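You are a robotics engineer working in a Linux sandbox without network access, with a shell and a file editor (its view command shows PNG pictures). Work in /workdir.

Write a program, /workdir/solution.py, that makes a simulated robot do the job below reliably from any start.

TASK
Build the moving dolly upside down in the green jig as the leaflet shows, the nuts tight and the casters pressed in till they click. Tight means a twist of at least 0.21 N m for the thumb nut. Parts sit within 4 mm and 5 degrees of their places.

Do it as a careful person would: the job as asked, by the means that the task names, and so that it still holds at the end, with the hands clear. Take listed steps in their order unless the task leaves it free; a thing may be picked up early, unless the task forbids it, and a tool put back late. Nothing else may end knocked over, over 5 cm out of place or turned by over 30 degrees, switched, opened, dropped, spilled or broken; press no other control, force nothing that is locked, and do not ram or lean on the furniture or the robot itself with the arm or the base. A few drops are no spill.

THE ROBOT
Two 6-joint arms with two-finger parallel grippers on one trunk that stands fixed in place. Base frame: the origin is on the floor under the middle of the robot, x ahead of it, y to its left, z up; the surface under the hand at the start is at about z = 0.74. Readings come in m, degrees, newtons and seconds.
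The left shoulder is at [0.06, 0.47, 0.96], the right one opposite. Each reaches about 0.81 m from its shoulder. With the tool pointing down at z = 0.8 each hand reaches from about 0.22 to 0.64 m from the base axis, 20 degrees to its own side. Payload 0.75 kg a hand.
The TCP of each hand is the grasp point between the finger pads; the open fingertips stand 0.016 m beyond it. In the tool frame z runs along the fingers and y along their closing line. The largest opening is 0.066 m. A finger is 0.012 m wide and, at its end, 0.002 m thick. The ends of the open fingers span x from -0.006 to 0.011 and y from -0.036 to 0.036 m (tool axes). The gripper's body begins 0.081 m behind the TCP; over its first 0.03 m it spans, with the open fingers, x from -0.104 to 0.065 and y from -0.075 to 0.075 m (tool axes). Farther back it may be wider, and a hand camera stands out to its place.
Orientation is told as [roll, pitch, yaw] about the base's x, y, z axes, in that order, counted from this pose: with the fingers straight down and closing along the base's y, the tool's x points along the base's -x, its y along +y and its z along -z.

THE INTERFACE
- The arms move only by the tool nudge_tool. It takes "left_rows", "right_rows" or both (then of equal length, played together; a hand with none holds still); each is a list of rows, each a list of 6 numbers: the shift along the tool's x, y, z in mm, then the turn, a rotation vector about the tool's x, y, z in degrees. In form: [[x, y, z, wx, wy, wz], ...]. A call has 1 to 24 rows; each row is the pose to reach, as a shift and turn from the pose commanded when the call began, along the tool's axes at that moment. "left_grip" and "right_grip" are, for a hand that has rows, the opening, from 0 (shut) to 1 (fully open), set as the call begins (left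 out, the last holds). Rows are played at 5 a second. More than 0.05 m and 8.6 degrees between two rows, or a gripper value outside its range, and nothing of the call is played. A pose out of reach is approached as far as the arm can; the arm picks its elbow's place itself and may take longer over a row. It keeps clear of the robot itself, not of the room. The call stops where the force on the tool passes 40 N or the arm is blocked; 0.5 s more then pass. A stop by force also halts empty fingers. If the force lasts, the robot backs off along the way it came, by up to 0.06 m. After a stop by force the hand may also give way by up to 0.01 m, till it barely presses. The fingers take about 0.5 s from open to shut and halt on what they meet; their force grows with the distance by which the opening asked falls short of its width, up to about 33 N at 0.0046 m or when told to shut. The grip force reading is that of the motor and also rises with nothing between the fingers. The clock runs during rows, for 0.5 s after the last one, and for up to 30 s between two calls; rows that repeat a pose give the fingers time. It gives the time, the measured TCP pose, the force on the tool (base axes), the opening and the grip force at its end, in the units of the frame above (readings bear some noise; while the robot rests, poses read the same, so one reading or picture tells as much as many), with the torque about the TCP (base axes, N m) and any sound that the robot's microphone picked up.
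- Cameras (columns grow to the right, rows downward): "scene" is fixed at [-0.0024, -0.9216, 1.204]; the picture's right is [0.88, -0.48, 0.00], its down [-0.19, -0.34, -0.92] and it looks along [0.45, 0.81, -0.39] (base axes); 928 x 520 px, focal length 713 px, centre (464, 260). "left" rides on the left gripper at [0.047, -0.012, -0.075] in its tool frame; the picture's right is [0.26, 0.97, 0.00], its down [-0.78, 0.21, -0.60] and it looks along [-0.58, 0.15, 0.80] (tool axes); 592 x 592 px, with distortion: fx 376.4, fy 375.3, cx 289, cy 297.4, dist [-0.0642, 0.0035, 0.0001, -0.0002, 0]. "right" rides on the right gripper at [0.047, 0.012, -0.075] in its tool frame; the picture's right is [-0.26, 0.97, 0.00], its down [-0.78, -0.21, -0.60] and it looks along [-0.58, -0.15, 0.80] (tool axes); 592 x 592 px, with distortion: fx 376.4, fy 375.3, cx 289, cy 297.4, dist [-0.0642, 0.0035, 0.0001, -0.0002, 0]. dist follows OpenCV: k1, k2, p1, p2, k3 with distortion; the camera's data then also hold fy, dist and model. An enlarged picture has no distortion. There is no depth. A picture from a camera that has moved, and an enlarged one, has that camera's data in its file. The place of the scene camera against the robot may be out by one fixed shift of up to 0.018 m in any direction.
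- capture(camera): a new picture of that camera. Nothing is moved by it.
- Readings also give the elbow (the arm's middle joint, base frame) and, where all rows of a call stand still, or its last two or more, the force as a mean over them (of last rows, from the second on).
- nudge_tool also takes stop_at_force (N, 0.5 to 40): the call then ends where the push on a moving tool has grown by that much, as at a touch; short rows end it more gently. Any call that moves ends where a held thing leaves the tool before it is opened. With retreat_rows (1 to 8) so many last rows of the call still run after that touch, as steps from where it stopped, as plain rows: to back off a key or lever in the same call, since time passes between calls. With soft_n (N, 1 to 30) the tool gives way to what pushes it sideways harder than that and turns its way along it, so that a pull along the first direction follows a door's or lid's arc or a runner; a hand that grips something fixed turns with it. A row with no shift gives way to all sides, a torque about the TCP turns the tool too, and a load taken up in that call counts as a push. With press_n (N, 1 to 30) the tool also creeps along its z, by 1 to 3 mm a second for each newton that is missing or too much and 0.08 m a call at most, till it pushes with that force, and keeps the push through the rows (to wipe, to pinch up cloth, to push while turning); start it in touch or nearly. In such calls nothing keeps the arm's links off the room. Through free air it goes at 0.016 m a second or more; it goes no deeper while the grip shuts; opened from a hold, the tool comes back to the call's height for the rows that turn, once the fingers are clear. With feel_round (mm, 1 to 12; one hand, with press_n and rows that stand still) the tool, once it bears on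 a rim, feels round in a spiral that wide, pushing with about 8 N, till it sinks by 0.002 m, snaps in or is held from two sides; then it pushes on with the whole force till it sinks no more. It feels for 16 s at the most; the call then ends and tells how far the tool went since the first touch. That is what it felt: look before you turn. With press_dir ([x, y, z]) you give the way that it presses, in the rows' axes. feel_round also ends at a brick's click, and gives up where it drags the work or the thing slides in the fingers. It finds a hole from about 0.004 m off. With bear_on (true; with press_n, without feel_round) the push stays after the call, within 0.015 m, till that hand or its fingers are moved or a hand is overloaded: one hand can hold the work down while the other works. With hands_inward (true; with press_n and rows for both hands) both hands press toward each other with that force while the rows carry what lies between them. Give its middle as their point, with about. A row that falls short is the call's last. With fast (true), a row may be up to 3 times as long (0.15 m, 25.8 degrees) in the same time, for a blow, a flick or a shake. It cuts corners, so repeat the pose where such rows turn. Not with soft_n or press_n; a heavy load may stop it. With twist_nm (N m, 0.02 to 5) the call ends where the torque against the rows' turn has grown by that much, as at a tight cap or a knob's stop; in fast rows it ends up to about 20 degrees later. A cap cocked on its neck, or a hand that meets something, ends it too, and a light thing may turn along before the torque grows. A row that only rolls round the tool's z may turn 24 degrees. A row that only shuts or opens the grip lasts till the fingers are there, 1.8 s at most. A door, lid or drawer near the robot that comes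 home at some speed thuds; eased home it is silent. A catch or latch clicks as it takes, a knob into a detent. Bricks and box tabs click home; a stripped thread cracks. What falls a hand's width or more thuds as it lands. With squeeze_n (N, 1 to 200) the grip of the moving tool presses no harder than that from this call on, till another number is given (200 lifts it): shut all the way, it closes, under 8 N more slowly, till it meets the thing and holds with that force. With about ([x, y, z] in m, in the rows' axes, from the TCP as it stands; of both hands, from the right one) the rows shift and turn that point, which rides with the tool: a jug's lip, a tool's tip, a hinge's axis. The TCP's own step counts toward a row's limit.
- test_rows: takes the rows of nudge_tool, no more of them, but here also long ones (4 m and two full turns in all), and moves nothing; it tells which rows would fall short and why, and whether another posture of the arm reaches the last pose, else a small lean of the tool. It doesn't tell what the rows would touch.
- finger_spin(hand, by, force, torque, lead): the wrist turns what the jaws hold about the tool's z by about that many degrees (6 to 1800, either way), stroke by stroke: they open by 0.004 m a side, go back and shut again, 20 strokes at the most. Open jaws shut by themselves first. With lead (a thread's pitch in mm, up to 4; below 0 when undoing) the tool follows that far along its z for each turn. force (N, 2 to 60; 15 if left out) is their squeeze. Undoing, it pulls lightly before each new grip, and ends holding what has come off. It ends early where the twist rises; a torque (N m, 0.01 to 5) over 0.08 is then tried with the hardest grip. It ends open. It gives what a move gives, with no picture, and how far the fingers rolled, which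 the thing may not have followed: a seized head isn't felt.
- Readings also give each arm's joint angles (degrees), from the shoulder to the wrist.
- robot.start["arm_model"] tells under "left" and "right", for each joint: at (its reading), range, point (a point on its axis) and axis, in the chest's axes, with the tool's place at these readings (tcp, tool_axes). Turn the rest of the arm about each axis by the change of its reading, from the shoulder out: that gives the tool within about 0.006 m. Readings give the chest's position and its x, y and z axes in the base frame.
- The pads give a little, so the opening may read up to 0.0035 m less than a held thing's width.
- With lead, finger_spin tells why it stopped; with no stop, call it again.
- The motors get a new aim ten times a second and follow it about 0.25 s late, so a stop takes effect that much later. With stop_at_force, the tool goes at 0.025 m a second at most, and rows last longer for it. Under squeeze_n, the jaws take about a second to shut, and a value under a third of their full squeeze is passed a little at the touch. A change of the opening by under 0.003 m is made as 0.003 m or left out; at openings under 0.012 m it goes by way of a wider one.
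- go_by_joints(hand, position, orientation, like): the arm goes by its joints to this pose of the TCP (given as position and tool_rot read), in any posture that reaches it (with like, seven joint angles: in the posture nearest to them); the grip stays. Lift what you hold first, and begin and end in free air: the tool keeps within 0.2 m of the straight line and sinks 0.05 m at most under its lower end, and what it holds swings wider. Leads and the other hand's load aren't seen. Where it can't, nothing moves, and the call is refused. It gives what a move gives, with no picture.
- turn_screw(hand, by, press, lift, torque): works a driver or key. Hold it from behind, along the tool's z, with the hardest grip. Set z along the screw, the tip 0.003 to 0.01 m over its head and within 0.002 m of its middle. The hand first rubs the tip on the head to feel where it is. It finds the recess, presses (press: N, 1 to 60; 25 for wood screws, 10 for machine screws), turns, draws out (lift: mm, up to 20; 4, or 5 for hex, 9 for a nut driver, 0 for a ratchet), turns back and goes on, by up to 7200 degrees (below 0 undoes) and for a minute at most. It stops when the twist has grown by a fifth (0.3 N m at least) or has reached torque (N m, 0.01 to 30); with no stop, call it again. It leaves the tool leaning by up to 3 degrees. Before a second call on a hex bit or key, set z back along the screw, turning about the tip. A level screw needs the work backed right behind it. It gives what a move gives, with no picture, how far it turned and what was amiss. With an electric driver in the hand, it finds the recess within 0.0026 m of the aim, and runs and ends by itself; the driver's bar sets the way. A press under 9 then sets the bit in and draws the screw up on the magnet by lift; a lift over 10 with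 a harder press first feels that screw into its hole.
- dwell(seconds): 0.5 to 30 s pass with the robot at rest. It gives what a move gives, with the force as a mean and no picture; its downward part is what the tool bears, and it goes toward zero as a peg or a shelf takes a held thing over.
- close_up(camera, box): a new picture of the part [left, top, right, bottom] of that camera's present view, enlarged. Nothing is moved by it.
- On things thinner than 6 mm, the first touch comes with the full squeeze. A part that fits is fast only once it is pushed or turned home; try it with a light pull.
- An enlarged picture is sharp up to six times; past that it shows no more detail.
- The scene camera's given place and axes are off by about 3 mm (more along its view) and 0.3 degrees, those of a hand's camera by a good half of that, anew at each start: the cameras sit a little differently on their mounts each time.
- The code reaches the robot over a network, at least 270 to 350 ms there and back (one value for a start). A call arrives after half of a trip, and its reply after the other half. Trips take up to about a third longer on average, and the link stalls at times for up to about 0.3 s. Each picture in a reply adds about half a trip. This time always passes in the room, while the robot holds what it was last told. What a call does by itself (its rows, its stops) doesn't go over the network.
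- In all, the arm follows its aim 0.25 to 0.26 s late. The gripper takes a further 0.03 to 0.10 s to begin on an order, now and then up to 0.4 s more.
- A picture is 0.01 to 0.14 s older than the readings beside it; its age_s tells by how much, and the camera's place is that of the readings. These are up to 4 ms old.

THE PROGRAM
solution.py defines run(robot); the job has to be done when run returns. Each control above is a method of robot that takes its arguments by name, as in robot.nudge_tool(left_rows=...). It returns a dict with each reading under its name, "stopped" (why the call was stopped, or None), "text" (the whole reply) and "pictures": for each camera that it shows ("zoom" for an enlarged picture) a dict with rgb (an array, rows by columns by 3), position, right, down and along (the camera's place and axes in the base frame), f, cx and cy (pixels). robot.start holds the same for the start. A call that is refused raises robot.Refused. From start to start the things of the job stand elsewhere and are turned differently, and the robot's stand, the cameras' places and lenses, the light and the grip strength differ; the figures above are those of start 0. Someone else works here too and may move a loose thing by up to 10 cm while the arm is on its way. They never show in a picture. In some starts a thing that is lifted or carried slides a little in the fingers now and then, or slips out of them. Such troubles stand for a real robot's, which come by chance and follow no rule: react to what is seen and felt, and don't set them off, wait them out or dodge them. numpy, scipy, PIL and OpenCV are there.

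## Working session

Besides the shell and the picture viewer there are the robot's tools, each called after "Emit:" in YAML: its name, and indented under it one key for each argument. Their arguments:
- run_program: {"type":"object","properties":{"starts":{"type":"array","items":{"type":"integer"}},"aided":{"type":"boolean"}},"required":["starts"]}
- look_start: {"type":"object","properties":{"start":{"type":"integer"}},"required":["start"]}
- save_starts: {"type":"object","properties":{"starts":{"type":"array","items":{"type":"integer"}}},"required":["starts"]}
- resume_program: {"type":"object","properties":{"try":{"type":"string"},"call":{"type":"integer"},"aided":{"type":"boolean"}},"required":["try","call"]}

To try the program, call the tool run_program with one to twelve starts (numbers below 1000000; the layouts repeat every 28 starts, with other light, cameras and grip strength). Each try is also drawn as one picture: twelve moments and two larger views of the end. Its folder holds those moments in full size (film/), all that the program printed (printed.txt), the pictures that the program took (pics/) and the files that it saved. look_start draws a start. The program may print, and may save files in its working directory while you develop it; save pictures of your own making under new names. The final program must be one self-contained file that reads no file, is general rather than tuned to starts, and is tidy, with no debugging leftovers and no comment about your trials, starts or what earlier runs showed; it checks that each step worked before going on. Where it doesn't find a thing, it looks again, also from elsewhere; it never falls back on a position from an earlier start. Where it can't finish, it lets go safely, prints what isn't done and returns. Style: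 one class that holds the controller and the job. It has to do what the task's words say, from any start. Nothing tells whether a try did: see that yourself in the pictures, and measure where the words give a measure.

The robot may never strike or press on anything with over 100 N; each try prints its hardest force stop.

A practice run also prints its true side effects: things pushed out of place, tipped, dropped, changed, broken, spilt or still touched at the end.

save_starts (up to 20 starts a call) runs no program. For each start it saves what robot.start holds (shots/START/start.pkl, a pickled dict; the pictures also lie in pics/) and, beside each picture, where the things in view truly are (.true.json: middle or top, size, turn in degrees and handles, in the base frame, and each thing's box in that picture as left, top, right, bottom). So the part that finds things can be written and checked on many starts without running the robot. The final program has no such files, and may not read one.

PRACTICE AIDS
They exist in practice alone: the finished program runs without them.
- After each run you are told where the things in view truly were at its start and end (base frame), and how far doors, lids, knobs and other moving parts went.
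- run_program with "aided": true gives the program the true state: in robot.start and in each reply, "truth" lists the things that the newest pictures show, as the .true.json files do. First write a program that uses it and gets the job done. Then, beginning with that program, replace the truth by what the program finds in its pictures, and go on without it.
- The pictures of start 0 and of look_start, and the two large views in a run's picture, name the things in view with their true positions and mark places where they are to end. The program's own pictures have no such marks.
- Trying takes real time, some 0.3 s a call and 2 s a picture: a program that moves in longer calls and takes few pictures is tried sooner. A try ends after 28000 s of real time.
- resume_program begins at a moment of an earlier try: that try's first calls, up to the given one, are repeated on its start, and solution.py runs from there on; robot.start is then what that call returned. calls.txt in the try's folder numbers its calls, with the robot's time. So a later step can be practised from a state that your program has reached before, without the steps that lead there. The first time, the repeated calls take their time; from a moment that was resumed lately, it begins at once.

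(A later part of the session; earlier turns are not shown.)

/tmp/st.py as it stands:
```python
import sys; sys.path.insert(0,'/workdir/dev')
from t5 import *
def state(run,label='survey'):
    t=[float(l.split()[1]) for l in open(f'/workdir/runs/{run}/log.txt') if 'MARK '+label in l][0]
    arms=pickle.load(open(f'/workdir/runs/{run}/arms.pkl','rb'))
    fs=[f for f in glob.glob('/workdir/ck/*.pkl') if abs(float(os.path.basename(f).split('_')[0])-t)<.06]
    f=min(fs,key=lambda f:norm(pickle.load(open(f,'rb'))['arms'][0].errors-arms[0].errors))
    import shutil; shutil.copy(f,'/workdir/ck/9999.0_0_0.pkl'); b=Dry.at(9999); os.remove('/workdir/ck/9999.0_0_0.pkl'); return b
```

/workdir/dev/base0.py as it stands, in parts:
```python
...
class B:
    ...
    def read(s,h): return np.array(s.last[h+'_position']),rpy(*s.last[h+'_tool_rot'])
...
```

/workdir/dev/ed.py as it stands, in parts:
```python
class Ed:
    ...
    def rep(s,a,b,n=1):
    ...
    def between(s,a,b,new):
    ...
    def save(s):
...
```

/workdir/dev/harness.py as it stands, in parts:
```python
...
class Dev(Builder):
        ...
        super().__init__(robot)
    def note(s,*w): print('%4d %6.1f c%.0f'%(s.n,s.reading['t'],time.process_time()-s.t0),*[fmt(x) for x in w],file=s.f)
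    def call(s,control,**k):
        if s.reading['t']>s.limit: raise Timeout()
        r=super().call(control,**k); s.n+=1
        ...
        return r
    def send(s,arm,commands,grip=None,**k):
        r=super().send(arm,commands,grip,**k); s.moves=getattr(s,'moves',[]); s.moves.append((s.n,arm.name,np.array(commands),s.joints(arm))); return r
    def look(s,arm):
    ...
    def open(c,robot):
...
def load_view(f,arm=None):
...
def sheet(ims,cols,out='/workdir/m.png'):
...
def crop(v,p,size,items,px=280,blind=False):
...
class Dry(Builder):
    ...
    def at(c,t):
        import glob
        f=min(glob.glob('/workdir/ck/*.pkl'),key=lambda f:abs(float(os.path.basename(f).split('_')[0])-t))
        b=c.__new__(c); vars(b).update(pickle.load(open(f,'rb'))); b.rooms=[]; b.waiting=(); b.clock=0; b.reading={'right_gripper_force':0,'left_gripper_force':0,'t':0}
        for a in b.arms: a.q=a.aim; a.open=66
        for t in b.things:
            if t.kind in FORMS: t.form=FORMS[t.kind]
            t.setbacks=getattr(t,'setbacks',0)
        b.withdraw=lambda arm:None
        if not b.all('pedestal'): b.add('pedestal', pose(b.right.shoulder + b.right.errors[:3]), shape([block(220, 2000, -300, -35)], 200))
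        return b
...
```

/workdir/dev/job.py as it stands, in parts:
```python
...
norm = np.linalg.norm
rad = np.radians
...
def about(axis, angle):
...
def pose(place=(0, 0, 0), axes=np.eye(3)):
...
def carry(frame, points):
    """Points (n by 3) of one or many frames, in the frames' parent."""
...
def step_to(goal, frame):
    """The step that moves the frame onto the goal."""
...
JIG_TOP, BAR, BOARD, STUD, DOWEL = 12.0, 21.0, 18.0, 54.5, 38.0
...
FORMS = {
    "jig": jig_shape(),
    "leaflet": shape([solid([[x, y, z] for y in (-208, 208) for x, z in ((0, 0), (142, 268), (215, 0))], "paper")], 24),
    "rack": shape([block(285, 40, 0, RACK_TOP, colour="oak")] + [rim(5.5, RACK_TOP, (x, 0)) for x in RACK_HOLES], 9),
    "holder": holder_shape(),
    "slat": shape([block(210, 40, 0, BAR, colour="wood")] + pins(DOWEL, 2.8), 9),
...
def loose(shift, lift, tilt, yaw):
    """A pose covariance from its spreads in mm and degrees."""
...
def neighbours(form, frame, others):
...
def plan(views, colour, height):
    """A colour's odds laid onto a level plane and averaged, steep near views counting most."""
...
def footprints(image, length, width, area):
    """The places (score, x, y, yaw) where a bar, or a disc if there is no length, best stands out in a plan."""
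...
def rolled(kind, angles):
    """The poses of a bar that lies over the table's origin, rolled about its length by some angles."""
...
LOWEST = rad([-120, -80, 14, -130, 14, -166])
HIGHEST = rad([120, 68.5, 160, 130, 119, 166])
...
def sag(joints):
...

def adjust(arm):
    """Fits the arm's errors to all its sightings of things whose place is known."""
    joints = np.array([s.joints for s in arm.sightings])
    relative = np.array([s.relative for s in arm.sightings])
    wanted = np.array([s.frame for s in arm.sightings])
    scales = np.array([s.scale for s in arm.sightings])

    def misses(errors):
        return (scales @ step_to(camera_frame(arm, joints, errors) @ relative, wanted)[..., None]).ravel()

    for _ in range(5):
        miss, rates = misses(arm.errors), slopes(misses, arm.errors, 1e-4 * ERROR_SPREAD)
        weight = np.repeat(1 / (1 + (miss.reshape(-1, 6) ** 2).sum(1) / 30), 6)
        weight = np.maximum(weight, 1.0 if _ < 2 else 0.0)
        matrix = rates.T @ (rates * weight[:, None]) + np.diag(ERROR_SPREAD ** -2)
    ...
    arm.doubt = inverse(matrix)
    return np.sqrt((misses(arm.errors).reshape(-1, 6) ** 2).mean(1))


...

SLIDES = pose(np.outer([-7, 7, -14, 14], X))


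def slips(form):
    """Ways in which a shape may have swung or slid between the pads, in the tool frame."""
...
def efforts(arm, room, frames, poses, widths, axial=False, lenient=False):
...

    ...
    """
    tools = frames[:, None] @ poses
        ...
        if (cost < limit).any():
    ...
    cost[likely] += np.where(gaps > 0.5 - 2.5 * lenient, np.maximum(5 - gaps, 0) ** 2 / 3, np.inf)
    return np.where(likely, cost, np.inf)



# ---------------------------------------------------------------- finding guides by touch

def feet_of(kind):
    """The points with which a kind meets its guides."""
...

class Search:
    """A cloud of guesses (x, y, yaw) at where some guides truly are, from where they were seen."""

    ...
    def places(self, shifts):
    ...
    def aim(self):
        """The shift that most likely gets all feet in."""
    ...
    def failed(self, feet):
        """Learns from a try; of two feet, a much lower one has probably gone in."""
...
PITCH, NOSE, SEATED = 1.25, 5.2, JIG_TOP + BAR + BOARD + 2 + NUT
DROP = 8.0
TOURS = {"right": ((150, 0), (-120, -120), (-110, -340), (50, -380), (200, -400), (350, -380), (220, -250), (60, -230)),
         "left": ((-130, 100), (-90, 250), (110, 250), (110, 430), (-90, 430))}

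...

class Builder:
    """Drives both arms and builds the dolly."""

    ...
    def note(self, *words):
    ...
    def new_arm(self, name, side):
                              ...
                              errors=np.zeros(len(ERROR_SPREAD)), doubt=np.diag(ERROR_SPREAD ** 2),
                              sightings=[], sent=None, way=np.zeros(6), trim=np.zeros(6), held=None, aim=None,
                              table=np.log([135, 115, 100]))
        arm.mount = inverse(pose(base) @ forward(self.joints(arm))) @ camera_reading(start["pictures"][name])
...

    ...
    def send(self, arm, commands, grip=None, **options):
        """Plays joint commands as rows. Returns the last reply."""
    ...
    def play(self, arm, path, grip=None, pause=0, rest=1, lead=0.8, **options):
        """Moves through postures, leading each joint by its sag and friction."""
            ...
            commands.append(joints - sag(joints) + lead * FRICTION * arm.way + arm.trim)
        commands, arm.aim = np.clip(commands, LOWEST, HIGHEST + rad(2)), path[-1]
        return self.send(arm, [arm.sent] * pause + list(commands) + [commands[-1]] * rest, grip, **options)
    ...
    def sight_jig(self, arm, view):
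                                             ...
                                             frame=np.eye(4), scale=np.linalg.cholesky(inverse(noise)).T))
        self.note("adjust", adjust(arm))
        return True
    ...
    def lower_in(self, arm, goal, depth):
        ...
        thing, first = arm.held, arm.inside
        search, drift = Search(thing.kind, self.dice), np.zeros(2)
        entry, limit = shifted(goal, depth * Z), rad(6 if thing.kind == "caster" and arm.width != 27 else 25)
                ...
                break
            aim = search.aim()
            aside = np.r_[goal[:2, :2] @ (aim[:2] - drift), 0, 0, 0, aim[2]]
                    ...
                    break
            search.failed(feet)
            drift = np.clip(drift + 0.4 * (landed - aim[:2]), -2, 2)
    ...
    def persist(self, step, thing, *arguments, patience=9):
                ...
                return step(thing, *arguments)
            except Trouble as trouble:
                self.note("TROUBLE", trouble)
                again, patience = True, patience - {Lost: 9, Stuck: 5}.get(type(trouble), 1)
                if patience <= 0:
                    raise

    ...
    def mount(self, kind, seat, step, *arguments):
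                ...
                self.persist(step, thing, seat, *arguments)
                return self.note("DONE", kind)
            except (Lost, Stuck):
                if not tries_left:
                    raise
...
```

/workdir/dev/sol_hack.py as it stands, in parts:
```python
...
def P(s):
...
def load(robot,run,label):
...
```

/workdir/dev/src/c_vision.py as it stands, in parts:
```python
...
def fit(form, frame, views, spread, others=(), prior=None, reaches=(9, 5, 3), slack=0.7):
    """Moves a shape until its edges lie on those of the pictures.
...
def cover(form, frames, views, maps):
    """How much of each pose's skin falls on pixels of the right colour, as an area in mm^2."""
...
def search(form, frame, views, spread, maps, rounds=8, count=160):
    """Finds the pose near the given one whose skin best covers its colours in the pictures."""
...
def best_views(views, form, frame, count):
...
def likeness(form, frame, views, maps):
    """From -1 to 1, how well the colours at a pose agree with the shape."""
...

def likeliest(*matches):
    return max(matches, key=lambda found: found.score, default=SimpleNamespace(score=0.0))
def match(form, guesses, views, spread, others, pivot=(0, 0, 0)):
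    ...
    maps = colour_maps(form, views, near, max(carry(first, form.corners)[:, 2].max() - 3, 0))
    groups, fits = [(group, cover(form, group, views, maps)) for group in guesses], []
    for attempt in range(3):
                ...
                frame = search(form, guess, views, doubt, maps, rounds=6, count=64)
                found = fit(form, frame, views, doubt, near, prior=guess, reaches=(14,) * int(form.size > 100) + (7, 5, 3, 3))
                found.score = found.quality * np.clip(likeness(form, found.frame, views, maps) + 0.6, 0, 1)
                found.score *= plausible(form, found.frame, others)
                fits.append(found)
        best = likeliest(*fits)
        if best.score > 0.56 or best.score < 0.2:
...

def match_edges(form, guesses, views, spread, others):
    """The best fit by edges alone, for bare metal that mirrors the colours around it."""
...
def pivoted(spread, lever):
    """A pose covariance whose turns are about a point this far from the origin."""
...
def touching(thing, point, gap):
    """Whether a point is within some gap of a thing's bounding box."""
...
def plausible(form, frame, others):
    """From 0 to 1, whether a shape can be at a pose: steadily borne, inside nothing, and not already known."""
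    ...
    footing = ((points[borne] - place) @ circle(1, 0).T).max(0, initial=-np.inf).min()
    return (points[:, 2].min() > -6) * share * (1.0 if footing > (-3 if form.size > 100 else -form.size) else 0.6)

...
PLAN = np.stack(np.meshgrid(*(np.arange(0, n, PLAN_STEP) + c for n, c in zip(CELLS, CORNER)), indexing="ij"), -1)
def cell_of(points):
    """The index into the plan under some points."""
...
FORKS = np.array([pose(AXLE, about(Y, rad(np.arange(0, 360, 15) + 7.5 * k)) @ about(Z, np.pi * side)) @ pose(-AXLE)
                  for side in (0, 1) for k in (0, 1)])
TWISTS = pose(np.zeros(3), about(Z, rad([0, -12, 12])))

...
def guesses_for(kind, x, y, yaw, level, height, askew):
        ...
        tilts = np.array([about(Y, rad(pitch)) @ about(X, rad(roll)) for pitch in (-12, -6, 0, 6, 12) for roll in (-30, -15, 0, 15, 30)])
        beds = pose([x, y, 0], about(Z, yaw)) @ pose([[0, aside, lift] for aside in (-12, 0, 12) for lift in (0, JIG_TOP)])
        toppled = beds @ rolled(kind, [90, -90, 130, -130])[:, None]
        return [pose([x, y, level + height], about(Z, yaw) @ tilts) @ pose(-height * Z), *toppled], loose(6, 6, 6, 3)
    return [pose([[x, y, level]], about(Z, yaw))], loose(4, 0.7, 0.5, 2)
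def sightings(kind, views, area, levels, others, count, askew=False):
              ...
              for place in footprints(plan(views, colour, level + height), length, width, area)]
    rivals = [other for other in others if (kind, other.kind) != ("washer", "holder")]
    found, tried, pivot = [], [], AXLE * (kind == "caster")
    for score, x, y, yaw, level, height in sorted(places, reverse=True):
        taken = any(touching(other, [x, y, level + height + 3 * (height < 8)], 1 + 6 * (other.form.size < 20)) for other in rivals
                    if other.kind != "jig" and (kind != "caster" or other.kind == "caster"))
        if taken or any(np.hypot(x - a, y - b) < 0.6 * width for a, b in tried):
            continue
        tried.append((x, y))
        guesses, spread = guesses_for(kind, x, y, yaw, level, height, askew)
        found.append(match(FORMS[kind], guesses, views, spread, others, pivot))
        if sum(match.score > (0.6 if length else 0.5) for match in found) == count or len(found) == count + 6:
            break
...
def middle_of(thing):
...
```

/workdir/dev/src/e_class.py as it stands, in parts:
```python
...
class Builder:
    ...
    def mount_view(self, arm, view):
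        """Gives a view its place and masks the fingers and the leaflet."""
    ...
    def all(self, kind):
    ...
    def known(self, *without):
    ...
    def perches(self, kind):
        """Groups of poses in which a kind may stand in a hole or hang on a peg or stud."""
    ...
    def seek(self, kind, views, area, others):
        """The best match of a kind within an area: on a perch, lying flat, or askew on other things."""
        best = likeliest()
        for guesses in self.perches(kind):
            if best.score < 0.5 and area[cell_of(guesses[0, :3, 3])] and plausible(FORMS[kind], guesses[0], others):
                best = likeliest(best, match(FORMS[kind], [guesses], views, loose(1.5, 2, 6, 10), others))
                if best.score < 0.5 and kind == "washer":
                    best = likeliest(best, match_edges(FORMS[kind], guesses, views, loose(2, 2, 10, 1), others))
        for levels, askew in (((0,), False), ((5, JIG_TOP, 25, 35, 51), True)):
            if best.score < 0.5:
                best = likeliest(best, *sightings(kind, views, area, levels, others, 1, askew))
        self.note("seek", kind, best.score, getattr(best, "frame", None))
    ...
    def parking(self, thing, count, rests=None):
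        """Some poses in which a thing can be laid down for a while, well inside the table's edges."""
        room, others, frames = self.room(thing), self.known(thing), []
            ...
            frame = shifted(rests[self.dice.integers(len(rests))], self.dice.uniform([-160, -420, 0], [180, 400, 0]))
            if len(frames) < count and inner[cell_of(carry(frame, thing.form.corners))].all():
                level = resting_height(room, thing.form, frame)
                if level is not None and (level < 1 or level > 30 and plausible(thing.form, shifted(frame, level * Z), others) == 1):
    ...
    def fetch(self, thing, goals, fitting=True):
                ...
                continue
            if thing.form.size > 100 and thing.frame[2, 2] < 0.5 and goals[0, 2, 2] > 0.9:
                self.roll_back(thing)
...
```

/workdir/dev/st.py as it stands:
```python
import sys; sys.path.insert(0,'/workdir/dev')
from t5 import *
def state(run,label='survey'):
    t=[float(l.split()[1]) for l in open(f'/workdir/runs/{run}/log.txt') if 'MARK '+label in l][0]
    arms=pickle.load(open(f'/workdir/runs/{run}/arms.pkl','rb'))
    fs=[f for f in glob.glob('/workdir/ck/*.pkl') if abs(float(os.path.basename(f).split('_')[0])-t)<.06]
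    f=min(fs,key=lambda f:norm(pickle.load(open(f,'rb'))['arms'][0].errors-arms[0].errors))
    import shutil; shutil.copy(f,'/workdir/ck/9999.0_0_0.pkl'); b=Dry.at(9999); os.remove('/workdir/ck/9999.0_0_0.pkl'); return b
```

View /workdir/m.png

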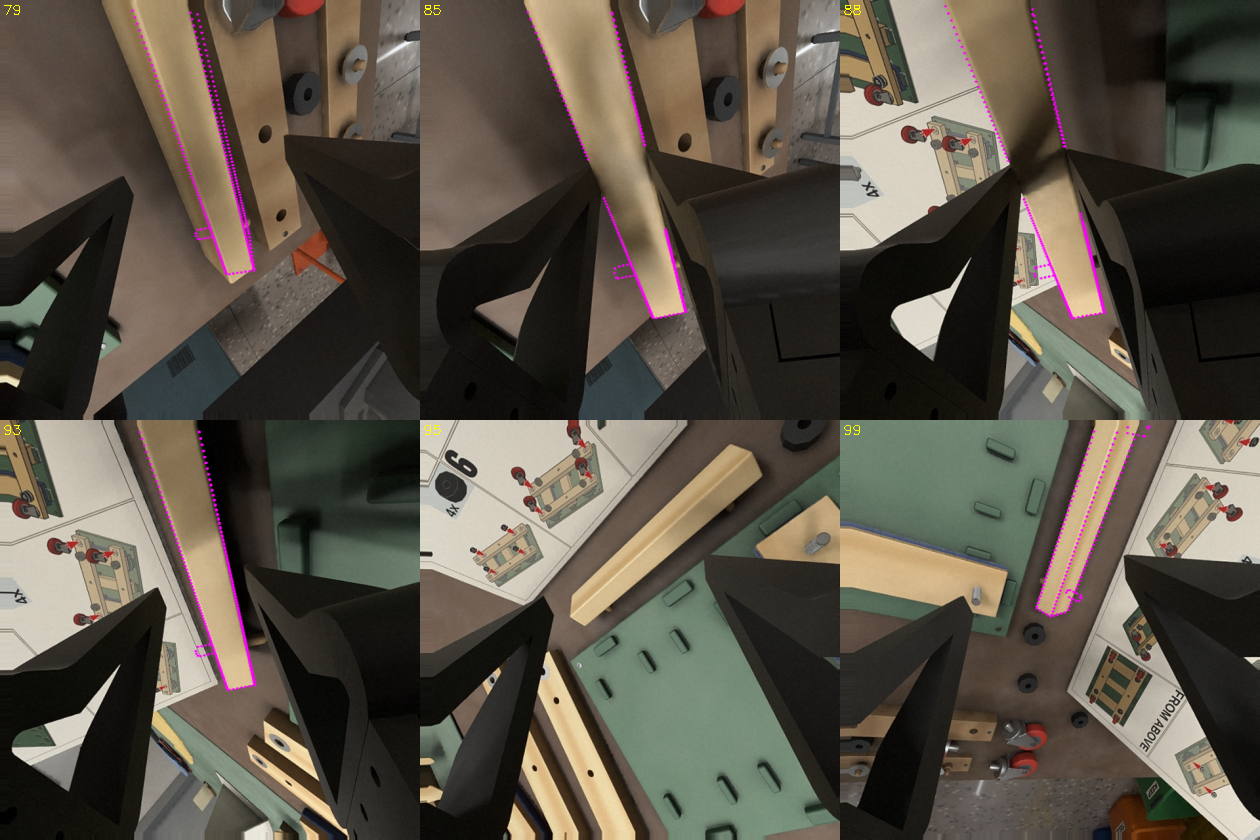

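```bash
cd /workdir/dev; cat ed.py; cat > /tmp/e1.py <<'EOF'
from ed import Ed
e=Ed('c_vision.py')
e.rep('''                found = fit(form, frame, views, doubt, near, prior=guess, reaches=(14,) * int(form.size > 100) + (7, 5, 3, 3))
                found.score = found.quality * np.clip(likeness(form, found.frame, views, maps) + 0.6, 0, 1)
                found.score *= plausible(form, found.frame, others)
                fits.append(found)
''','''                tried = [fit(form, frame, views, doubt, near, prior=guess, reaches=(14,) * int(form.size > 100) + (7, 5, 3, 3))]
                if form.size > 100 and frame[2, 2] < 0.9:
                    tried.append(fit(form, tried[0].frame @ OVERTURNED, views, doubt, near, reaches=(7, 5, 3, 3)))
                for found in tried:
                    found.score = found.quality * np.clip(likeness(form, found.frame, views, maps) + 0.6, 0, 1)
                    found.score *= plausible(form, found.frame, others)
                fits += tried
''')
e.rep('''TWISTS = pose(''','''OVERTURNED = pose(BAR * Z, about(X, np.pi))
TWISTS = pose(''')
e.rep("footing > (-3 if form.size > 100 else -form.size)","footing > (0 if form.size > 100 else -form.size)")
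e.rep('''    rivals = [other for other in others if (kind, other.kind) != ("washer", "holder")]
''','''    rivals = [other for other in others if (kind, other.kind) != ("washer", "holder")]
    alike = [other for other in others if other.form.size > 100 and colour in other.form.colours]

    def promise(place):
        score, x, y, yaw = place[:4]
        explained = any(touching(other, [x, y, middle_of(other)[2]], 12) and abs(other.frame[:3, 1] @ about(Z, yaw)[:, 0]) < 0.2
                        for other in alike)
        return score / (1 + explained)

''')
e.rep("in sorted(places, reverse=True):","in sorted(places, key=promise, reverse=True):")
e.save()
e=Ed('e_class.py')
e.rep("if thing.form.size > 100 and thing.frame[2, 2] < 0.5 and goals[0, 2, 2] > 0.9:","if thing.form.size > 100 and thing.frame[2, 2] < 0.85 and goals[0, 2, 2] > 0.9:")
e.rep('''            if len(frames) < count and inner[cell_of(carry(frame, thing.form.corners))].all():
''','''            if (len(frames) < count and inner[cell_of(carry(frame, thing.form.corners))].all()
                    and not touching(self.all("leaflet")[0], frame[:3, 3], 85)):
''')
e.rep('"""Some poses in which a thing can be laid down for a while, well inside the table\'s edges."""','"""Some poses in which a thing can be laid down for a while, away from the table\'s edges and the leaflet."""')
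e.save()
EOF
PYTHONPATH=. python3 /tmp/e1.py; cd ..; python3 dev/mk.py
cat > dev/t10.py <<'EOF'
import sys; sys.path.insert(0,'/workdir/dev')
from st import *
b=state('035_start34')
def nearest(b,kind,p): return min(b.all(kind),key=lambda t:norm(t.frame[:2,3]-p))
r=nearest(b,'rail',[-45,-236]); r.frame=r.home=pose([0,-100,12])
nearest(b,'caster',[-82,-160]).frame=P('40.7 -320.9 19.7 | 0.4 0.7 0.6')
s=b.all('slat')[0]; s.score=0
arms={a.name:a for a in b.arms}
def V(run,ns):
    out=[]
    for n in ns:
        f=f'/workdir/runs/{run}/v{n:04d}.pkl'; v=load_view(f,arms[pickle.load(open(f,'rb'))['arm']]); b.mount_view(arms[v.arm],v); out.append(v)
    return out
ims=[]
allv=sorted(int(f[-8:-4]) for f in glob.glob('/workdir/runs/035_start34/v*.pkl'))
for run,ns,c,rad_ in (('036_start34',[72,74,76],[-13,-114],260),('036_start34',[95,97,99],[154,-5],130),('035_start34',[n for n in allv if 130<n<=138],[-7,-124],260),('035_start34',[n for n in allv if 130<n<=152],[-7,-124],260),('035_start34',[n for n in allv if 159<n<=186],[0,0],2600)):
    vs=V(run,ns); t0=time.time()
    f=b.seek('slat',vs,b.area&(norm(PLAN-c,axis=2)<rad_),b.known(s)); print(run,ns,round(f.score,2),fmt(f.frame),round(time.time()-t0,1))
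    for v in best_views(vs,FORMS['slat'],f.frame,2): ims.append(crop(v,f.frame[:3,3],260,[(FORMS['slat'],f.frame)],300))
sheet(ims,4)
EOF
python3 dev/t10.py
```

```text
class Ed:
    def __init__(s,f): s.p='/workdir/dev/src/'+f; s.s=open(s.p).read()
    def rep(s,a,b,n=1):
        assert s.s.count(a)==n,(a,s.s.count(a)); s.s=s.s.replace(a,b); return s
    def between(s,a,b,new):
        i=s.s.index(a); j=s.s.index(b,i) if b else len(s.s); s.s=s.s[:i]+new+s.s[j:]; return s
    def save(s):
        open(s.p,'w').write(s.s); import subprocess; subprocess.run(['python3','/workdir/dev/mk.py'])
  0 c11 seek slat 0.51 <-7.0 -263.5 29.6 | -124.0 -0.3 176.1>
036_start34 [72, 74, 76] 0.51 <-7.0 -263.5 29.6 | -124.0 -0.3 176.1> 9.9
  0 c12 seek slat 0.50 <164.9 -0.2 -1.6 | 1.6 0.0 90.8>
036_start34 [95, 97, 99] 0.5 <164.9 -0.2 -1.6 | 1.6 0.0 90.8> 1.7
  0 c18 seek slat 0.77 <-7.8 -257.1 19.6 | -89.3 -1.0 175.7>
035_start34 [134, 136, 138] 0.77 <-7.8 -257.1 19.6 | -89.3 -1.0 175.7> 5.3
  0 c24 seek slat 0.77 <-8.1 -257.1 19.4 | -89.3 -0.7 175.8>
035_start34 [134, 136, 138, 141, 143, 145, 148, 150, 152] 0.77 <-8.1 -257.1 19.4 | -89.3 -0.7 175.8> 6.0
  0 c31 seek slat 0.73 <-8.1 -256.7 19.2 | 89.7 -0.2 -3.9>
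035_start34 [161, 163, 165, 167, 169, 171, 173, 175, 178, 180, 182, 184, 186] 0.73 <-8.1 -256.7 19.2 | 89.7 -0.2 -3.9> 6.5
```

View /workdir/m.png

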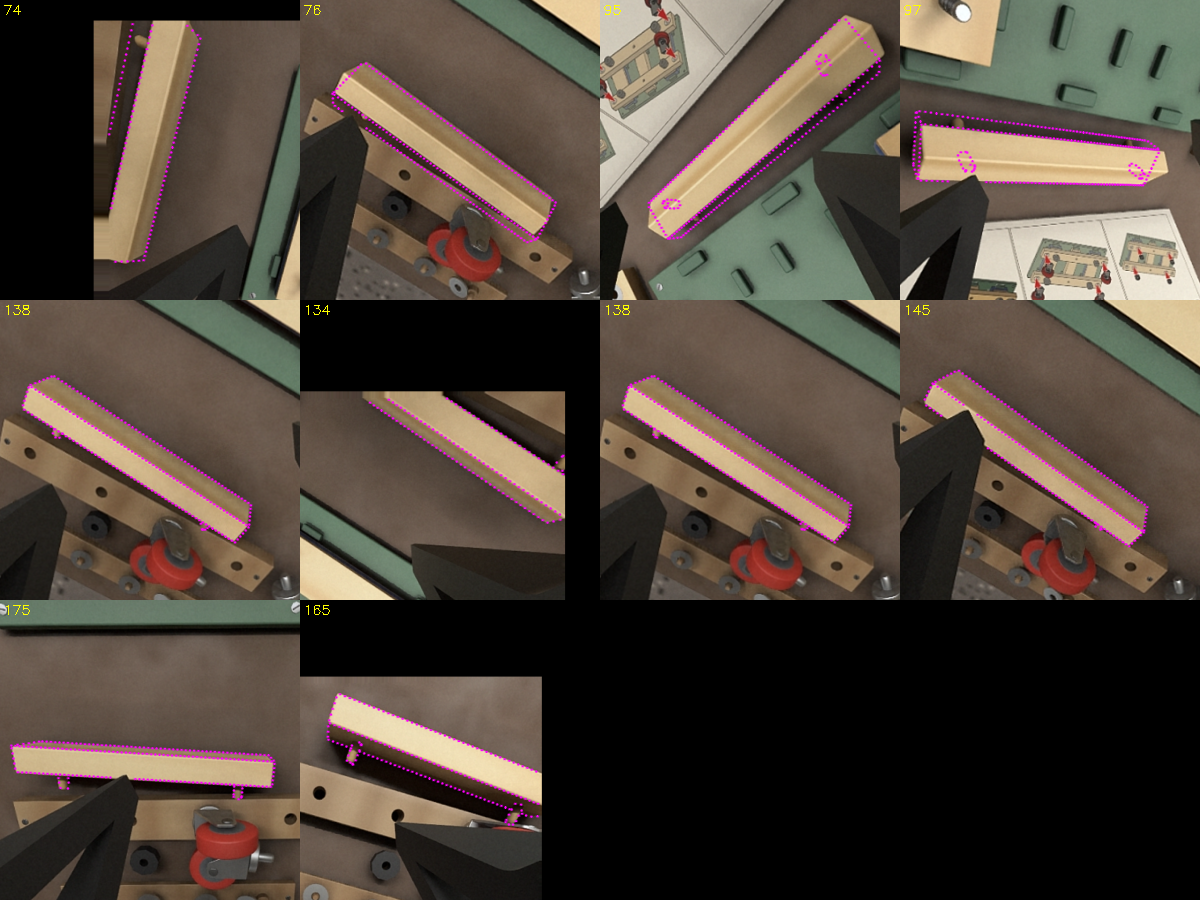

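```bash
cd /workdir; cat > dev/t11.py <<'EOF'
exec(open('/workdir/dev/t10.py').read().split('ims=[]')[0])
form=FORMS['slat']; ims=[]
for run,ns,c,yaw in (('036_start34',[72,74,76],[-8,-265],176),('036_start34',[95,97,99],[160,-2],90.5)):
    vs=V(run,ns); others=b.known(s); res=[]
    for roll in range(-150,151,15):
        for aside in (-16,-8,0,8,16):
            g=pose([*c,0],about(Z,rad(yaw)))@pose([0,aside,0])@rolled('slat',[roll])[0]
            near=neighbours(form,g,others)
            f=fit(form,g,vs,loose(6,6,6,3),near,reaches=(9,5,3,3)); res.append(f)
    res.sort(key=lambda f:-f.quality)
    for f in res[:6]: print(round(f.quality,2),fmt(f.frame),plausible(form,f.frame,others))
    f=res[0]
    for v in best_views(vs,FORMS['slat'],f.frame,3): ims.append(crop(v,f.frame[:3,3],260,[(FORMS['slat'],f.frame)],400))
    print('footprints',[np.round(p,2) for h in (21,26,33) for p in footprints(plan(vs,'wood',h),210,40,b.area&(norm(PLAN-c,axis=2)<60))[:1]])
sheet(ims,3)
EOF
python3 dev/t11.py
```

```text
0.79 <-8.6 -257.3 18.7 | -88.8 -0.3 176.1> 1.0
0.79 <-8.6 -257.3 18.8 | -88.8 -0.2 176.1> 1.0
0.79 <-8.5 -257.4 18.6 | -88.8 -0.3 176.0> 1.0
0.76 <-7.0 -255.9 22.1 | -88.5 -0.2 176.1> 1.0
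0.7 <-10.0 -278.2 19.2 | 91.2 -0.3 176.0> 1.0
0.7 <-10.1 -278.2 19.2 | 91.3 -0.3 176.0> 1.0
footprints [array([   0.65,  -12.  , -269.  ,    3.05]), array([   0.64,   -9.  , -266.  ,    3.05]), array([   0.62,   -9.  , -263.  ,    3.05])]
0.79 <172.0 -2.1 28.8 | -136.1 0.3 90.7> 1.0
0.78 <172.0 -2.1 28.8 | -136.1 0.2 90.7> 1.0
0.72 <157.4 -2.3 13.7 | 43.9 0.3 90.6> 0.6
0.72 <157.5 -2.3 13.6 | 43.9 0.2 90.7> 0.6
0.72 <157.4 -2.3 13.7 | 43.9 0.3 90.6> 0.6
0.69 <157.7 -2.5 13.4 | 43.8 0.1 90.7> 0.6
footprints [array([  0.91, 165.  ,   1.  ,   1.57]), array([  0.91, 162.  ,  -2.  ,   1.57]), array([  0.89, 159.  ,  -2.  ,   1.57])]
```

View /workdir/m.png

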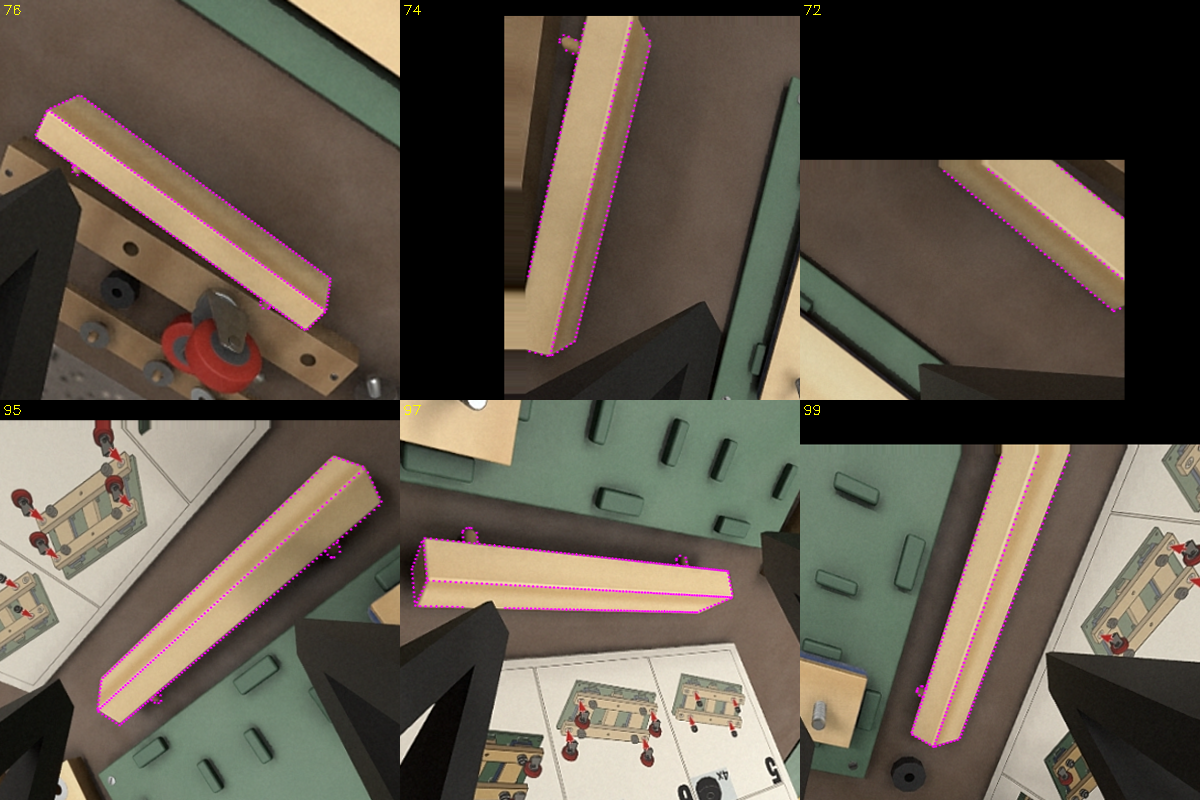

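```bash
cd /workdir/dev; cat > /tmp/e2.py <<'EOF'
from ed import Ed
e=Ed('c_vision.py')
e.between('''    groups, fits = [(group, cover(form, group''','def match_edges','''    groups, fits, long = [(group, cover(form, group, views, maps)) for group in guesses], [], form.size > 100

    def scored(frame, doubt, prior):
        found = fit(form, frame, views, doubt, near, prior, (14,) * int(long) + (7, 5, 3, 3))
        found.score = found.quality * np.clip(likeness(form, found.frame, views, maps) + 0.6, 0, 1)
        found.score *= plausible(form, found.frame, others)
        return found

    for attempt in range(3):
        for group, rank in groups:
            if np.isfinite(rank.max()):
                guess = group[rank.argmax()].copy()
                rank[norm(step_to(group, guess)[:, 3:], axis=1) < 0.5] = -np.inf
                doubt, toppled = pivoted(spread, guess[:3, :3] @ pivot), long and guess[2, 2] < 0.5
                fits.append(scored(guess if toppled else search(form, guess, views, doubt, maps, 6, 64), doubt, guess))
        best = likeliest(*fits)
        if best.score > beyond_doubt(form) + 0.06 or best.score < 0.2:
            break
        if form is FORMS["caster"]:
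            groups += [(group, cover(form, group, views, maps)) for group in best.frame @ FORKS[attempt::2]]
    if long and best.frame[2, 2] < 0.9:
        return likeliest(best, scored(best.frame @ OVERTURNED, spread, None))
    return best


''')
e.rep('''def likeliest(''','''def beyond_doubt(form):
    """The score at which a match ends the search; long parts look much alike."""
    return 0.6 if form.size > 100 else 0.5


def likeliest(''')
e.rep("match.score > (0.6 if length else 0.5) for match in found","match.score > beyond_doubt(FORMS[kind]) for match in found")
e.rep('''        beds = pose([x, y, 0], about(Z, yaw)) @ pose([[0, aside, lift] for aside in (-12, 0, 12) for lift in (0, JIG_TOP)])
        toppled = beds @ rolled(kind, [90, -90, 130, -130])[:, None]
''','''        beds = pose([x, y, 0], about(Z, yaw)) @ pose([[0, aside, lift] for aside in (-10, 0, 10) for lift in (0, JIG_TOP)])
        toppled = (beds @ rolled(kind, [90, -90, 130, -130])[:, None]).reshape(-1, 1, 4, 4)
''')
e.save()
e=Ed('e_class.py')
e.rep('''        best = likeliest()
        for guesses in self.perches(kind):
            if best.score < 0.5 and area''','''        best, enough = likeliest(), beyond_doubt(FORMS[kind])
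        for guesses in self.perches(kind):
            if best.score < enough and area''')
e.rep('''if best.score < 0.5 and kind == "washer":''','''if best.score < enough and kind == "washer":''')
e.rep('''            if best.score < 0.5:
                best = likeliest(best, *sightings''','''            if best.score < enough:
                best = likeliest(best, *sightings''')
e.rep('''        if best.score < 0.5:
            best = likeliest(best, self.seek(''','''        if best.score < beyond_doubt(thing.form):
            best = likeliest(best, self.seek(''')
e.save()
EOF
PYTHONPATH=. python3 /tmp/e2.py; cd ..; python3 dev/t10.py
```

```text
  0 c7 seek slat 0.79 <-8.5 -257.4 18.6 | -88.8 -0.3 176.0>
036_start34 [72, 74, 76] 0.79 <-8.5 -257.4 18.6 | -88.8 -0.3 176.0> 6.4
  0 c13 seek slat 0.78 <172.0 -2.1 28.8 | -136.1 0.2 90.7>
036_start34 [95, 97, 99] 0.78 <172.0 -2.1 28.8 | -136.1 0.2 90.7> 5.9
  0 c20 seek slat 0.77 <-7.8 -257.0 19.8 | -89.3 -0.9 175.7>
035_start34 [134, 136, 138] 0.77 <-7.8 -257.0 19.8 | -89.3 -0.9 175.7> 7.0
  0 c29 seek slat 0.78 <-8.2 -257.2 19.0 | -89.3 -0.7 175.8>
035_start34 [134, 136, 138, 141, 143, 145, 148, 150, 152] 0.78 <-8.2 -257.2 19.0 | -89.3 -0.7 175.8> 8.5
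  0 c38 seek slat 0.73 <-8.1 -256.8 19.1 | 89.6 -0.2 -3.9>
035_start34 [161, 163, 165, 167, 169, 171, 173, 175, 178, 180, 182, 184, 186] 0.73 <-8.1 -256.8 19.1 | 89.6 -0.2 -3.9> 8.6
```

Emit:
resume_program:
  try: "035_start34"
  call: 129

```text
start 34: the program ran to its end; ended at 405 s after 61 calls; force stops 0; side effects: none; picture: runs/037_start34/film.png
truly, at the start (base frame, m): middle slat middle [0.622, -0.071, 0.759], turned 5.0 degrees; carpeted rail middle [0.401, -0.314, 0.767], turned -90.0 degrees; long board middle [0.438, 0.137, 0.749], turned -5.0 degrees; carpeted rail middle [0.456, 0.333, 0.767], turned -75.0 degrees; long board middle [0.475, 0.228, 0.749], turned -3.0 degrees; washer middle [0.36, -0.493, 0.757], turned -90.0 degrees; washer middle [0.42, -0.493, 0.757], turned -90.0 degrees; washer middle [0.48, -0.493, 0.757], turned -90.0 degrees; washer middle [0.524, -0.497, 0.753], turned -85.0 degrees; thumb nut middle [0.732, -0.37, 0.747], turned 28.0 degrees; caster middle [0.363, -0.225, 0.771], turned 78.0 degrees; thumb nut middle [0.605, -0.226, 0.747], turned 179.0 degrees; caster middle [0.637, -0.488, 0.755], turned 75.0 degrees; thumb nut middle [0.419, -0.444, 0.747], turned 129.0 degrees; caster middle [0.516, -0.44, 0.755], turned -98.0 degrees; thumb nut middle [0.62, -0.306, 0.747], turned -50.0 degrees
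truly, at the end (base frame, m): middle slat middle [0.445, -0.078, 0.771], turned 90.0 degrees; carpeted rail middle [0.445, -0.177, 0.779], turned -90.0 degrees; long board middle [0.438, 0.137, 0.749], turned -5.0 degrees; carpeted rail middle [0.456, 0.333, 0.767], turned -75.0 degrees; long board middle [0.475, 0.228, 0.749], turned -3.0 degrees; washer middle [0.36, -0.493, 0.757], turned -90.0 degrees; washer middle [0.42, -0.493, 0.757], turned -90.0 degrees; washer middle [0.48, -0.493, 0.757], turned -90.0 degrees; washer middle [0.524, -0.497, 0.753], turned -85.0 degrees; thumb nut middle [0.732, -0.37, 0.747], turned 28.0 degrees; caster middle [0.491, -0.398, 0.776], turned 0.0 degrees; thumb nut middle [0.605, -0.226, 0.747], turned 179.0 degrees; caster middle [0.637, -0.488, 0.755], turned 75.0 degrees; thumb nut middle [0.419, -0.444, 0.747], turned 129.0 degrees; caster middle [0.516, -0.44, 0.755], turned -98.0 degrees; thumb nut middle [0.62, -0.306, 0.747], turned -50.0 degrees
```

Emit:
resume_program:
  try: "035_start52"
  call: 114

```text
start 52: the program ran to its end; ended at 350 s after 43 calls; force stops 0; side effects: none; picture: runs/038_start52/film.png
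truly, at the start (base frame, m): middle slat middle [0.613, -0.075, 0.759], turned 1.0 degrees; carpeted rail middle [0.413, -0.284, 0.767], turned -90.0 degrees; long board middle [0.447, 0.136, 0.749], turned 0.0 degrees; carpeted rail middle [0.482, 0.364, 0.767], turned -46.0 degrees; long board middle [0.56, 0.218, 0.749], turned 176.0 degrees; washer middle [0.36, -0.493, 0.757], turned -90.0 degrees; washer middle [0.42, -0.493, 0.757], turned -90.0 degrees; washer middle [0.48, -0.493, 0.757], turned -90.0 degrees; washer middle [0.54, -0.493, 0.757], turned -90.0 degrees; thumb nut middle [0.596, -0.297, 0.747], turned -98.0 degrees; caster middle [0.318, -0.437, 0.755], turned -113.0 degrees; thumb nut middle [0.452, -0.452, 0.747], turned -171.0 degrees; caster middle [0.496, -0.376, 0.776], turned -99.0 degrees; thumb nut middle [0.585, -0.229, 0.747], turned 139.0 degrees; caster middle [0.776, -0.448, 0.755], turned 130.0 degrees; thumb nut middle [0.661, -0.417, 0.747], turned 85.0 degrees
truly, at the end (base frame, m): middle slat middle [0.446, -0.077, 0.771], turned -90.0 degrees; carpeted rail middle [0.445, -0.177, 0.779], turned -90.0 degrees; long board middle [0.447, 0.136, 0.749], turned 0.0 degrees; carpeted rail middle [0.482, 0.364, 0.767], turned -46.0 degrees; long board middle [0.56, 0.218, 0.749], turned 176.0 degrees; washer middle [0.36, -0.493, 0.757], turned -90.0 degrees; washer middle [0.42, -0.493, 0.757], turned -90.0 degrees; washer middle [0.48, -0.493, 0.757], turned -90.0 degrees; washer middle [0.54, -0.493, 0.757], turned -90.0 degrees; thumb nut middle [0.596, -0.297, 0.747], turned -98.0 degrees; caster middle [0.318, -0.437, 0.755], turned -113.0 degrees; thumb nut middle [0.452, -0.452, 0.747], turned -171.0 degrees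; caster middle [0.496, -0.376, 0.776], turned -99.0 degrees; thumb nut middle [0.585, -0.229, 0.747], turned 139.0 degrees; caster middle [0.776, -0.448, 0.755], turned 130.0 degrees; thumb nut middle [0.661, -0.417, 0.747], turned 85.0 degrees
```

```bash
cd /workdir; W=150 dev/lg 037_start34 'fetch|near|seek|TROUBLE|DONE|held|closed' | head -30; echo; W=150 dev/lg 038_start52 'fetch|near|seek|TROUBLE|DONE|held|closed|>>' | head -30
```

```text
76 294s near slat 0.15 <-14.4 -113.7 98.8 | 1.1 -0.2 180.0>
76 294s seek slat 0.78 <-8.6 -257.2 19.1 | -88.7 -0.4 176.0>
76 294s fetch slat right <-3.0 -24.0 10.5 | -90.0 0.0 0.0> 21.00 <-18.0 -225.9 14.1 | 45.0 0.0 0.0>
82 320s closed 21.30 33.10 [-0.3 0.6 -0.0 | 0.21 -0.01 0.11]
84 322s held slat 21.30 0.67 331 <-13.4 -254.2 50.8 | -89.2 -1.5 176.1> [-1.7 0.4 2.2 | -1.02 0.82 -0.14]
86 327s held slat 21.30 0.58 330 <-18.2 -225.1 45.7 | -46.4 -1.2 178.3> [2.4 1.7 0.6 | 1.61 0.65 -1.69]
91 335s near slat 0.00 None
97 350s near caster 0.55 <40.5 -320.5 20.6 | -0.1 0.9 -0.8>
97 350s near slat 0.00 None
97 350s seek slat 0.78 <-16.3 -231.1 -0.7 | -0.3 0.1 2.7>
97 350s fetch slat right <3.0 0.0 23.0 | 180.0 0.0 180.0> 40.00 <0.0 0.0 12.0 | 0.0 0.0 0.0>
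103 364s closed 39.20 33.10 [-0.3 -0.6 0.3 | 0.20 0.07 0.07]
105 366s held slat 39.20 0.79 278 <-16.3 -229.7 27.0 | 0.7 0.5 2.8> [0.9 0.7 -0.2 | 0.16 -0.01 0.21]
107 371s held slat 39.20 0.78 278 <-0.5 0.1 41.5 | -0.3 0.0 0.3> [-0.2 -0.0 -0.1 | -0.07 -0.14 -0.03]
111 378s held slat 39.20 0.79 279 <-1.3 0.0 16.3 | -0.1 1.7 0.0> [-0.4 -0.0 0.0 | -0.02 1.73 0.01]
113 380s held slat 39.20 0.79 278 <-1.1 0.1 15.5 | 0.5 2.2 0.1> [-0.3 0.1 0.1 | 0.40 0.55 -0.05]
117 386s held slat 39.20 0.79 279 <1.3 1.1 19.7 | 0.3 -0.1 0.5> [-0.0 0.0 0.0 | 0.09 0.15 -0.07]
121 393s held slat 39.20 0.79 280 <0.8 -1.6 16.4 | -0.5 0.3 -0.0> [-0.1 -0.1 -0.0 | -0.21 0.26 -0.03]
123 395s held slat 39.20 0.79 281 <0.9 -1.2 11.7 | 0.1 -0.1 -0.0> [-0.2 0.1 0.1 | 0.22 -0.09 -0.00]
126 400s DONE slat

69 268s fetch slat right <-78.0 10.6 37.4 | -180.0 -45.0 -90.0> 7.50 <16.8 -230.5 0.0 | 0.0 0.0 0.0>
76 287s closed 7.00 26.10 [-1.3 -1.9 -3.9 | -0.61 0.77 -0.38]
78 289s held slat 7.00 0.77 69 <180.1 72.6 10.0 | 1.8 1.5 90.4> [1.1 13.7 0.2 | 0.05 -0.60 -0.11]
81 297s held slat 7.00 0.78 70 <16.0 -232.3 30.4 | -0.8 -0.1 0.1> [0.0 0.1 -0.1 | -0.62 0.05 0.06]
86 305s near slat 0.62 <13.1 -229.4 -0.5 | 0.2 -0.9 -0.0>
86 305s fetch slat right <0.2 0.0 23.3 | 180.0 10.0 180.0> 40.00 <0.0 0.0 12.0 | 0.0 0.0 0.0>
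92 318s closed 39.40 25.90 [1.0 0.1 -0.2 | 0.14 0.01 -0.31]
94 320s held slat 39.40 0.80 284 <8.7 -229.0 27.4 | 0.2 0.2 -0.2> [0.4 -0.1 0.2 | 0.00 -0.20 0.21]
96 325s held slat 39.40 0.78 283 <-1.2 0.1 43.4 | 0.0 0.2 0.0> [-0.0 0.1 0.0 | 0.19 -0.03 -0.01]
100 331s held slat 39.40 0.80 285 <0.5 0.2 17.9 | -0.4 1.3 0.2> [-0.4 -0.0 -0.1 | -0.16 1.43 0.10]
104 338s held slat 39.40 0.80 285 <2.9 0.1 16.8 | 0.2 0.1 -0.1> [0.0 0.0 0.0 | 0.03 0.11 0.01]
106 340s held slat 39.40 0.80 285 <3.5 0.6 13.7 | 0.0 -0.1 -0.2> [0.0 -0.1 -0.0 | -0.17 -0.00 -0.00]
109 344s DONE slat
```

```bash
cd /workdir/dev; cp -r src src_038; cat > /tmp/e3.py <<'EOF'
from ed import Ed
e=Ed('d_arm.py')
e.between('class Search:',None,'''def guesses_at_guides(kind, dice):
    """A weighted cloud of guesses (x, y, yaw) at where some guides truly are, from where they were seen."""
    ends, lengthwise = feet_of(kind)[:, 0], kind in ("rail", "slat")
    spread = (1.6, 0.8, 0.3) if lengthwise else (1.1, 1.1, 0.3) if kind in ("board", "caster") else (0.8, 0.8, 0)
    cloud = dice.standard_normal((600, 3)) * np.exp(0.35 * dice.standard_normal((600, 1))) * spread
    cloud = np.clip(np.r_[cloud, -cloud], -4.5, 4.5) * [1, 1, rad(1) * ends.any()]
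    return SimpleNamespace(ends=ends, lengthwise=lengthwise, cloud=cloud, weights=np.ones(len(cloud)))


def foot_places(guides, shifts):
    return shifts[..., None, :2] + shifts[..., None, 2:] * np.outer(guides.ends, [0, 1])


def entry_chances(guides, places):
    """For each guess and each foot set down this far from its seen place, the chance that it goes in."""
    miss = places[..., None, :, :] - foot_places(guides, guides.cloud)
    if guides.lengthwise:
        miss[..., 0] = np.maximum(miss[..., 0] * np.sign(guides.ends), 0)
    return 0.5 + 0.5 * np.tanh((1.4 - norm(miss, axis=-1)) / 0.5)


def best_aim(guides):
    """The shift that most likely gets all feet in."""
    shifts = np.r_[np.zeros((1, 3)), guides.cloud[:400] * [0.9, 0.9, 0.6]]
    return shifts[(entry_chances(guides, foot_places(guides, shifts)).prod(-1) @ guides.weights).argmax()]


def learn_from_miss(guides, feet):
    """Weighs the guesses anew after the feet stayed out; of two, a much lower one has probably gone in."""
    chances, high, low = entry_chances(guides, feet[:, :2]), feet[:, 2].argmax(), feet[:, 2].argmin()
    if feet[high, 2] > feet[low, 2] + 2:
        guides.weights *= (1.1 - chances[:, high]) * (0.3 + chances[:, low])
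    else:
        guides.weights *= (1.15 - chances.prod(1)) * (2 - chances).prod(1)
    guides.weights /= guides.weights.max()


# ---------------------------------------------------------------- the controller and the job

''')
e.rep('''    for _ in range(5):
        miss, rates''','''    for rounds_done in range(5):
        miss, rates''').rep("1.0 if _ < 2 else 0.0","1.0 if rounds_done < 2 else 0.0")
e.rep('''    return np.sqrt((misses(arm.errors).reshape(-1, 6) ** 2).mean(1))
''','')
e.rep("    return np.where(likely, cost, np.inf)\n\n\n\n","    return np.where(likely, cost, np.inf)\n\n\n")
e.rep('''


SLIDES = pose''','''
SLIDES = pose''')
e.save()
e=Ed('e_class.py')
e.rep("search, drift = Search(thing.kind, self.dice), np.zeros(2)","guides, drift = guesses_at_guides(thing.kind, self.dice), np.zeros(2)")
e.rep("aim = search.aim()","aim = best_aim(guides)").rep("search.failed(feet)","learn_from_miss(guides, feet)")
e.rep('self.note("adjust", adjust(arm))','adjust(arm)')
e.rep('''                return self.note("DONE", kind)
''','''                self.note("DONE", kind)
                return
''')
e.rep("held=None, aim=None,\n                              table","held=None,\n                              table")
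e.rep("commands, arm.aim = np.clip(commands, LOWEST, HIGHEST + rad(2)), path[-1]","commands = np.clip(commands, LOWEST, HIGHEST + rad(2))")
e.rep("DROP = 8.0\n","DROP = 8.0\nTIME_ALLOWED = 5400\n")
e.rep("                if patience <= 0:\n","                if patience <= 0 or self.reading[\"t\"] > TIME_ALLOWED:\n")
e.rep('''        except Trouble as trouble:
            print(f"Stopped because {trouble}. Not done: {'; '.join(steps)}.")''','''        except (Trouble, *NUMERICAL) as trouble:
            self.note("FAILED", trouble)
            print(f"Stopped: {trouble}. Not done: {'; '.join(steps)}.")''')
e.rep('''                except Trouble as trouble:
                    print(f"While''','''                except (Trouble, *NUMERICAL) as trouble:
                    print(f"While''')
e.rep('''            except Trouble as trouble:
                self.note("TROUBLE", trouble)''','''            except (Trouble, *NUMERICAL) as trouble:
                self.note("TROUBLE", trouble)''')
e.rep('''class Builder:''','''# What the geometry raises when a picture or a plan leaves it nothing to work with.
NUMERICAL = (ValueError, IndexError, np.linalg.LinAlgError)


class Builder:''')
e.save()
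s=open('/workdir/dev/harness.py').read()
s=s.replace("for a in b.arms: a.q=a.aim; a.open=66","for a in b.arms: a.q=a.aim=a.sent+sag(a.sent); a.open=66")
s=s.replace("    def send(s,arm,commands,grip=None,**k):\n        arm.q=arm.aim","    def play(s,arm,path,*a,**k): arm.aim=path[-1]; return super().play(arm,path,*a,**k)\n    def send(s,arm,commands,grip=None,**k):\n        arm.q=arm.aim")
s=s.replace("    def note(s,*w): print('%4d","    def note(s,*w):\n        if w[0] in('TROUBLE','FAILED') and not isinstance(w[1],Trouble): traceback.print_exc(file=s.f)\n        print('%4d")
open('/workdir/dev/harness.py','w').write(s)
EOF
PYTHONPATH=. python3 /tmp/e3.py; cd ..
cat > dev/final.py <<'EOF'
"""job.py without its notes -> argv[1]"""
import ast,sys,re
src=open('/workdir/dev/job.py').read(); lines=src.split('\n'); drop=set()
for n in ast.walk(ast.parse(src)):
    if isinstance(n,ast.Expr) and isinstance(n.value,ast.Call) and isinstance(n.value.func,ast.Attribute) and n.value.func.attr=='note': drop|=set(range(n.lineno-1,n.end_lineno))
    if isinstance(n,ast.FunctionDef) and n.name=='note': drop|=set(range(n.lineno-1,n.end_lineno+1))
out='\n'.join(l for k,l in enumerate(lines) if k not in drop)
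assert '.note' not in out; compile(out,'s','exec'); open(sys.argv[1],'w').write(out)
print(len(out.split('\n')),'lines;',sum(len(l)>120 for l in out.split('\n')),'over 120')
EOF
python3 dev/final.py /tmp/final.py; cp dev/sol_full.py solution.py; timeout 550 python3 dev/dry.py 131.4 2>&1 | tail -3; python3 -m black --version; python3 -m pyflakes --version; python3 -m pycodestyle --version; which ruff yapf autopep8 pylint
```

```text
2224 lines; 65 over 120
  1514 c48 DONE caster
  1539 c48 MARK press_casters
Maximum res 203.032
python3.13: No module named black
python3.13: No module named pyflakes
python3.13: No module named pycodestyle
which: no ruff in (/usr/local/sbin:/usr/local/bin:/usr/sbin:/usr/bin:/sbin:/bin)
which: no yapf in (/usr/local/sbin:/usr/local/bin:/usr/sbin:/usr/bin:/sbin:/bin)
which: no autopep8 in (/usr/local/sbin:/usr/local/bin:/usr/sbin:/usr/bin:/sbin:/bin)
which: no pylint in (/usr/local/sbin:/usr/local/bin:/usr/sbin:/usr/bin:/sbin:/bin)
```

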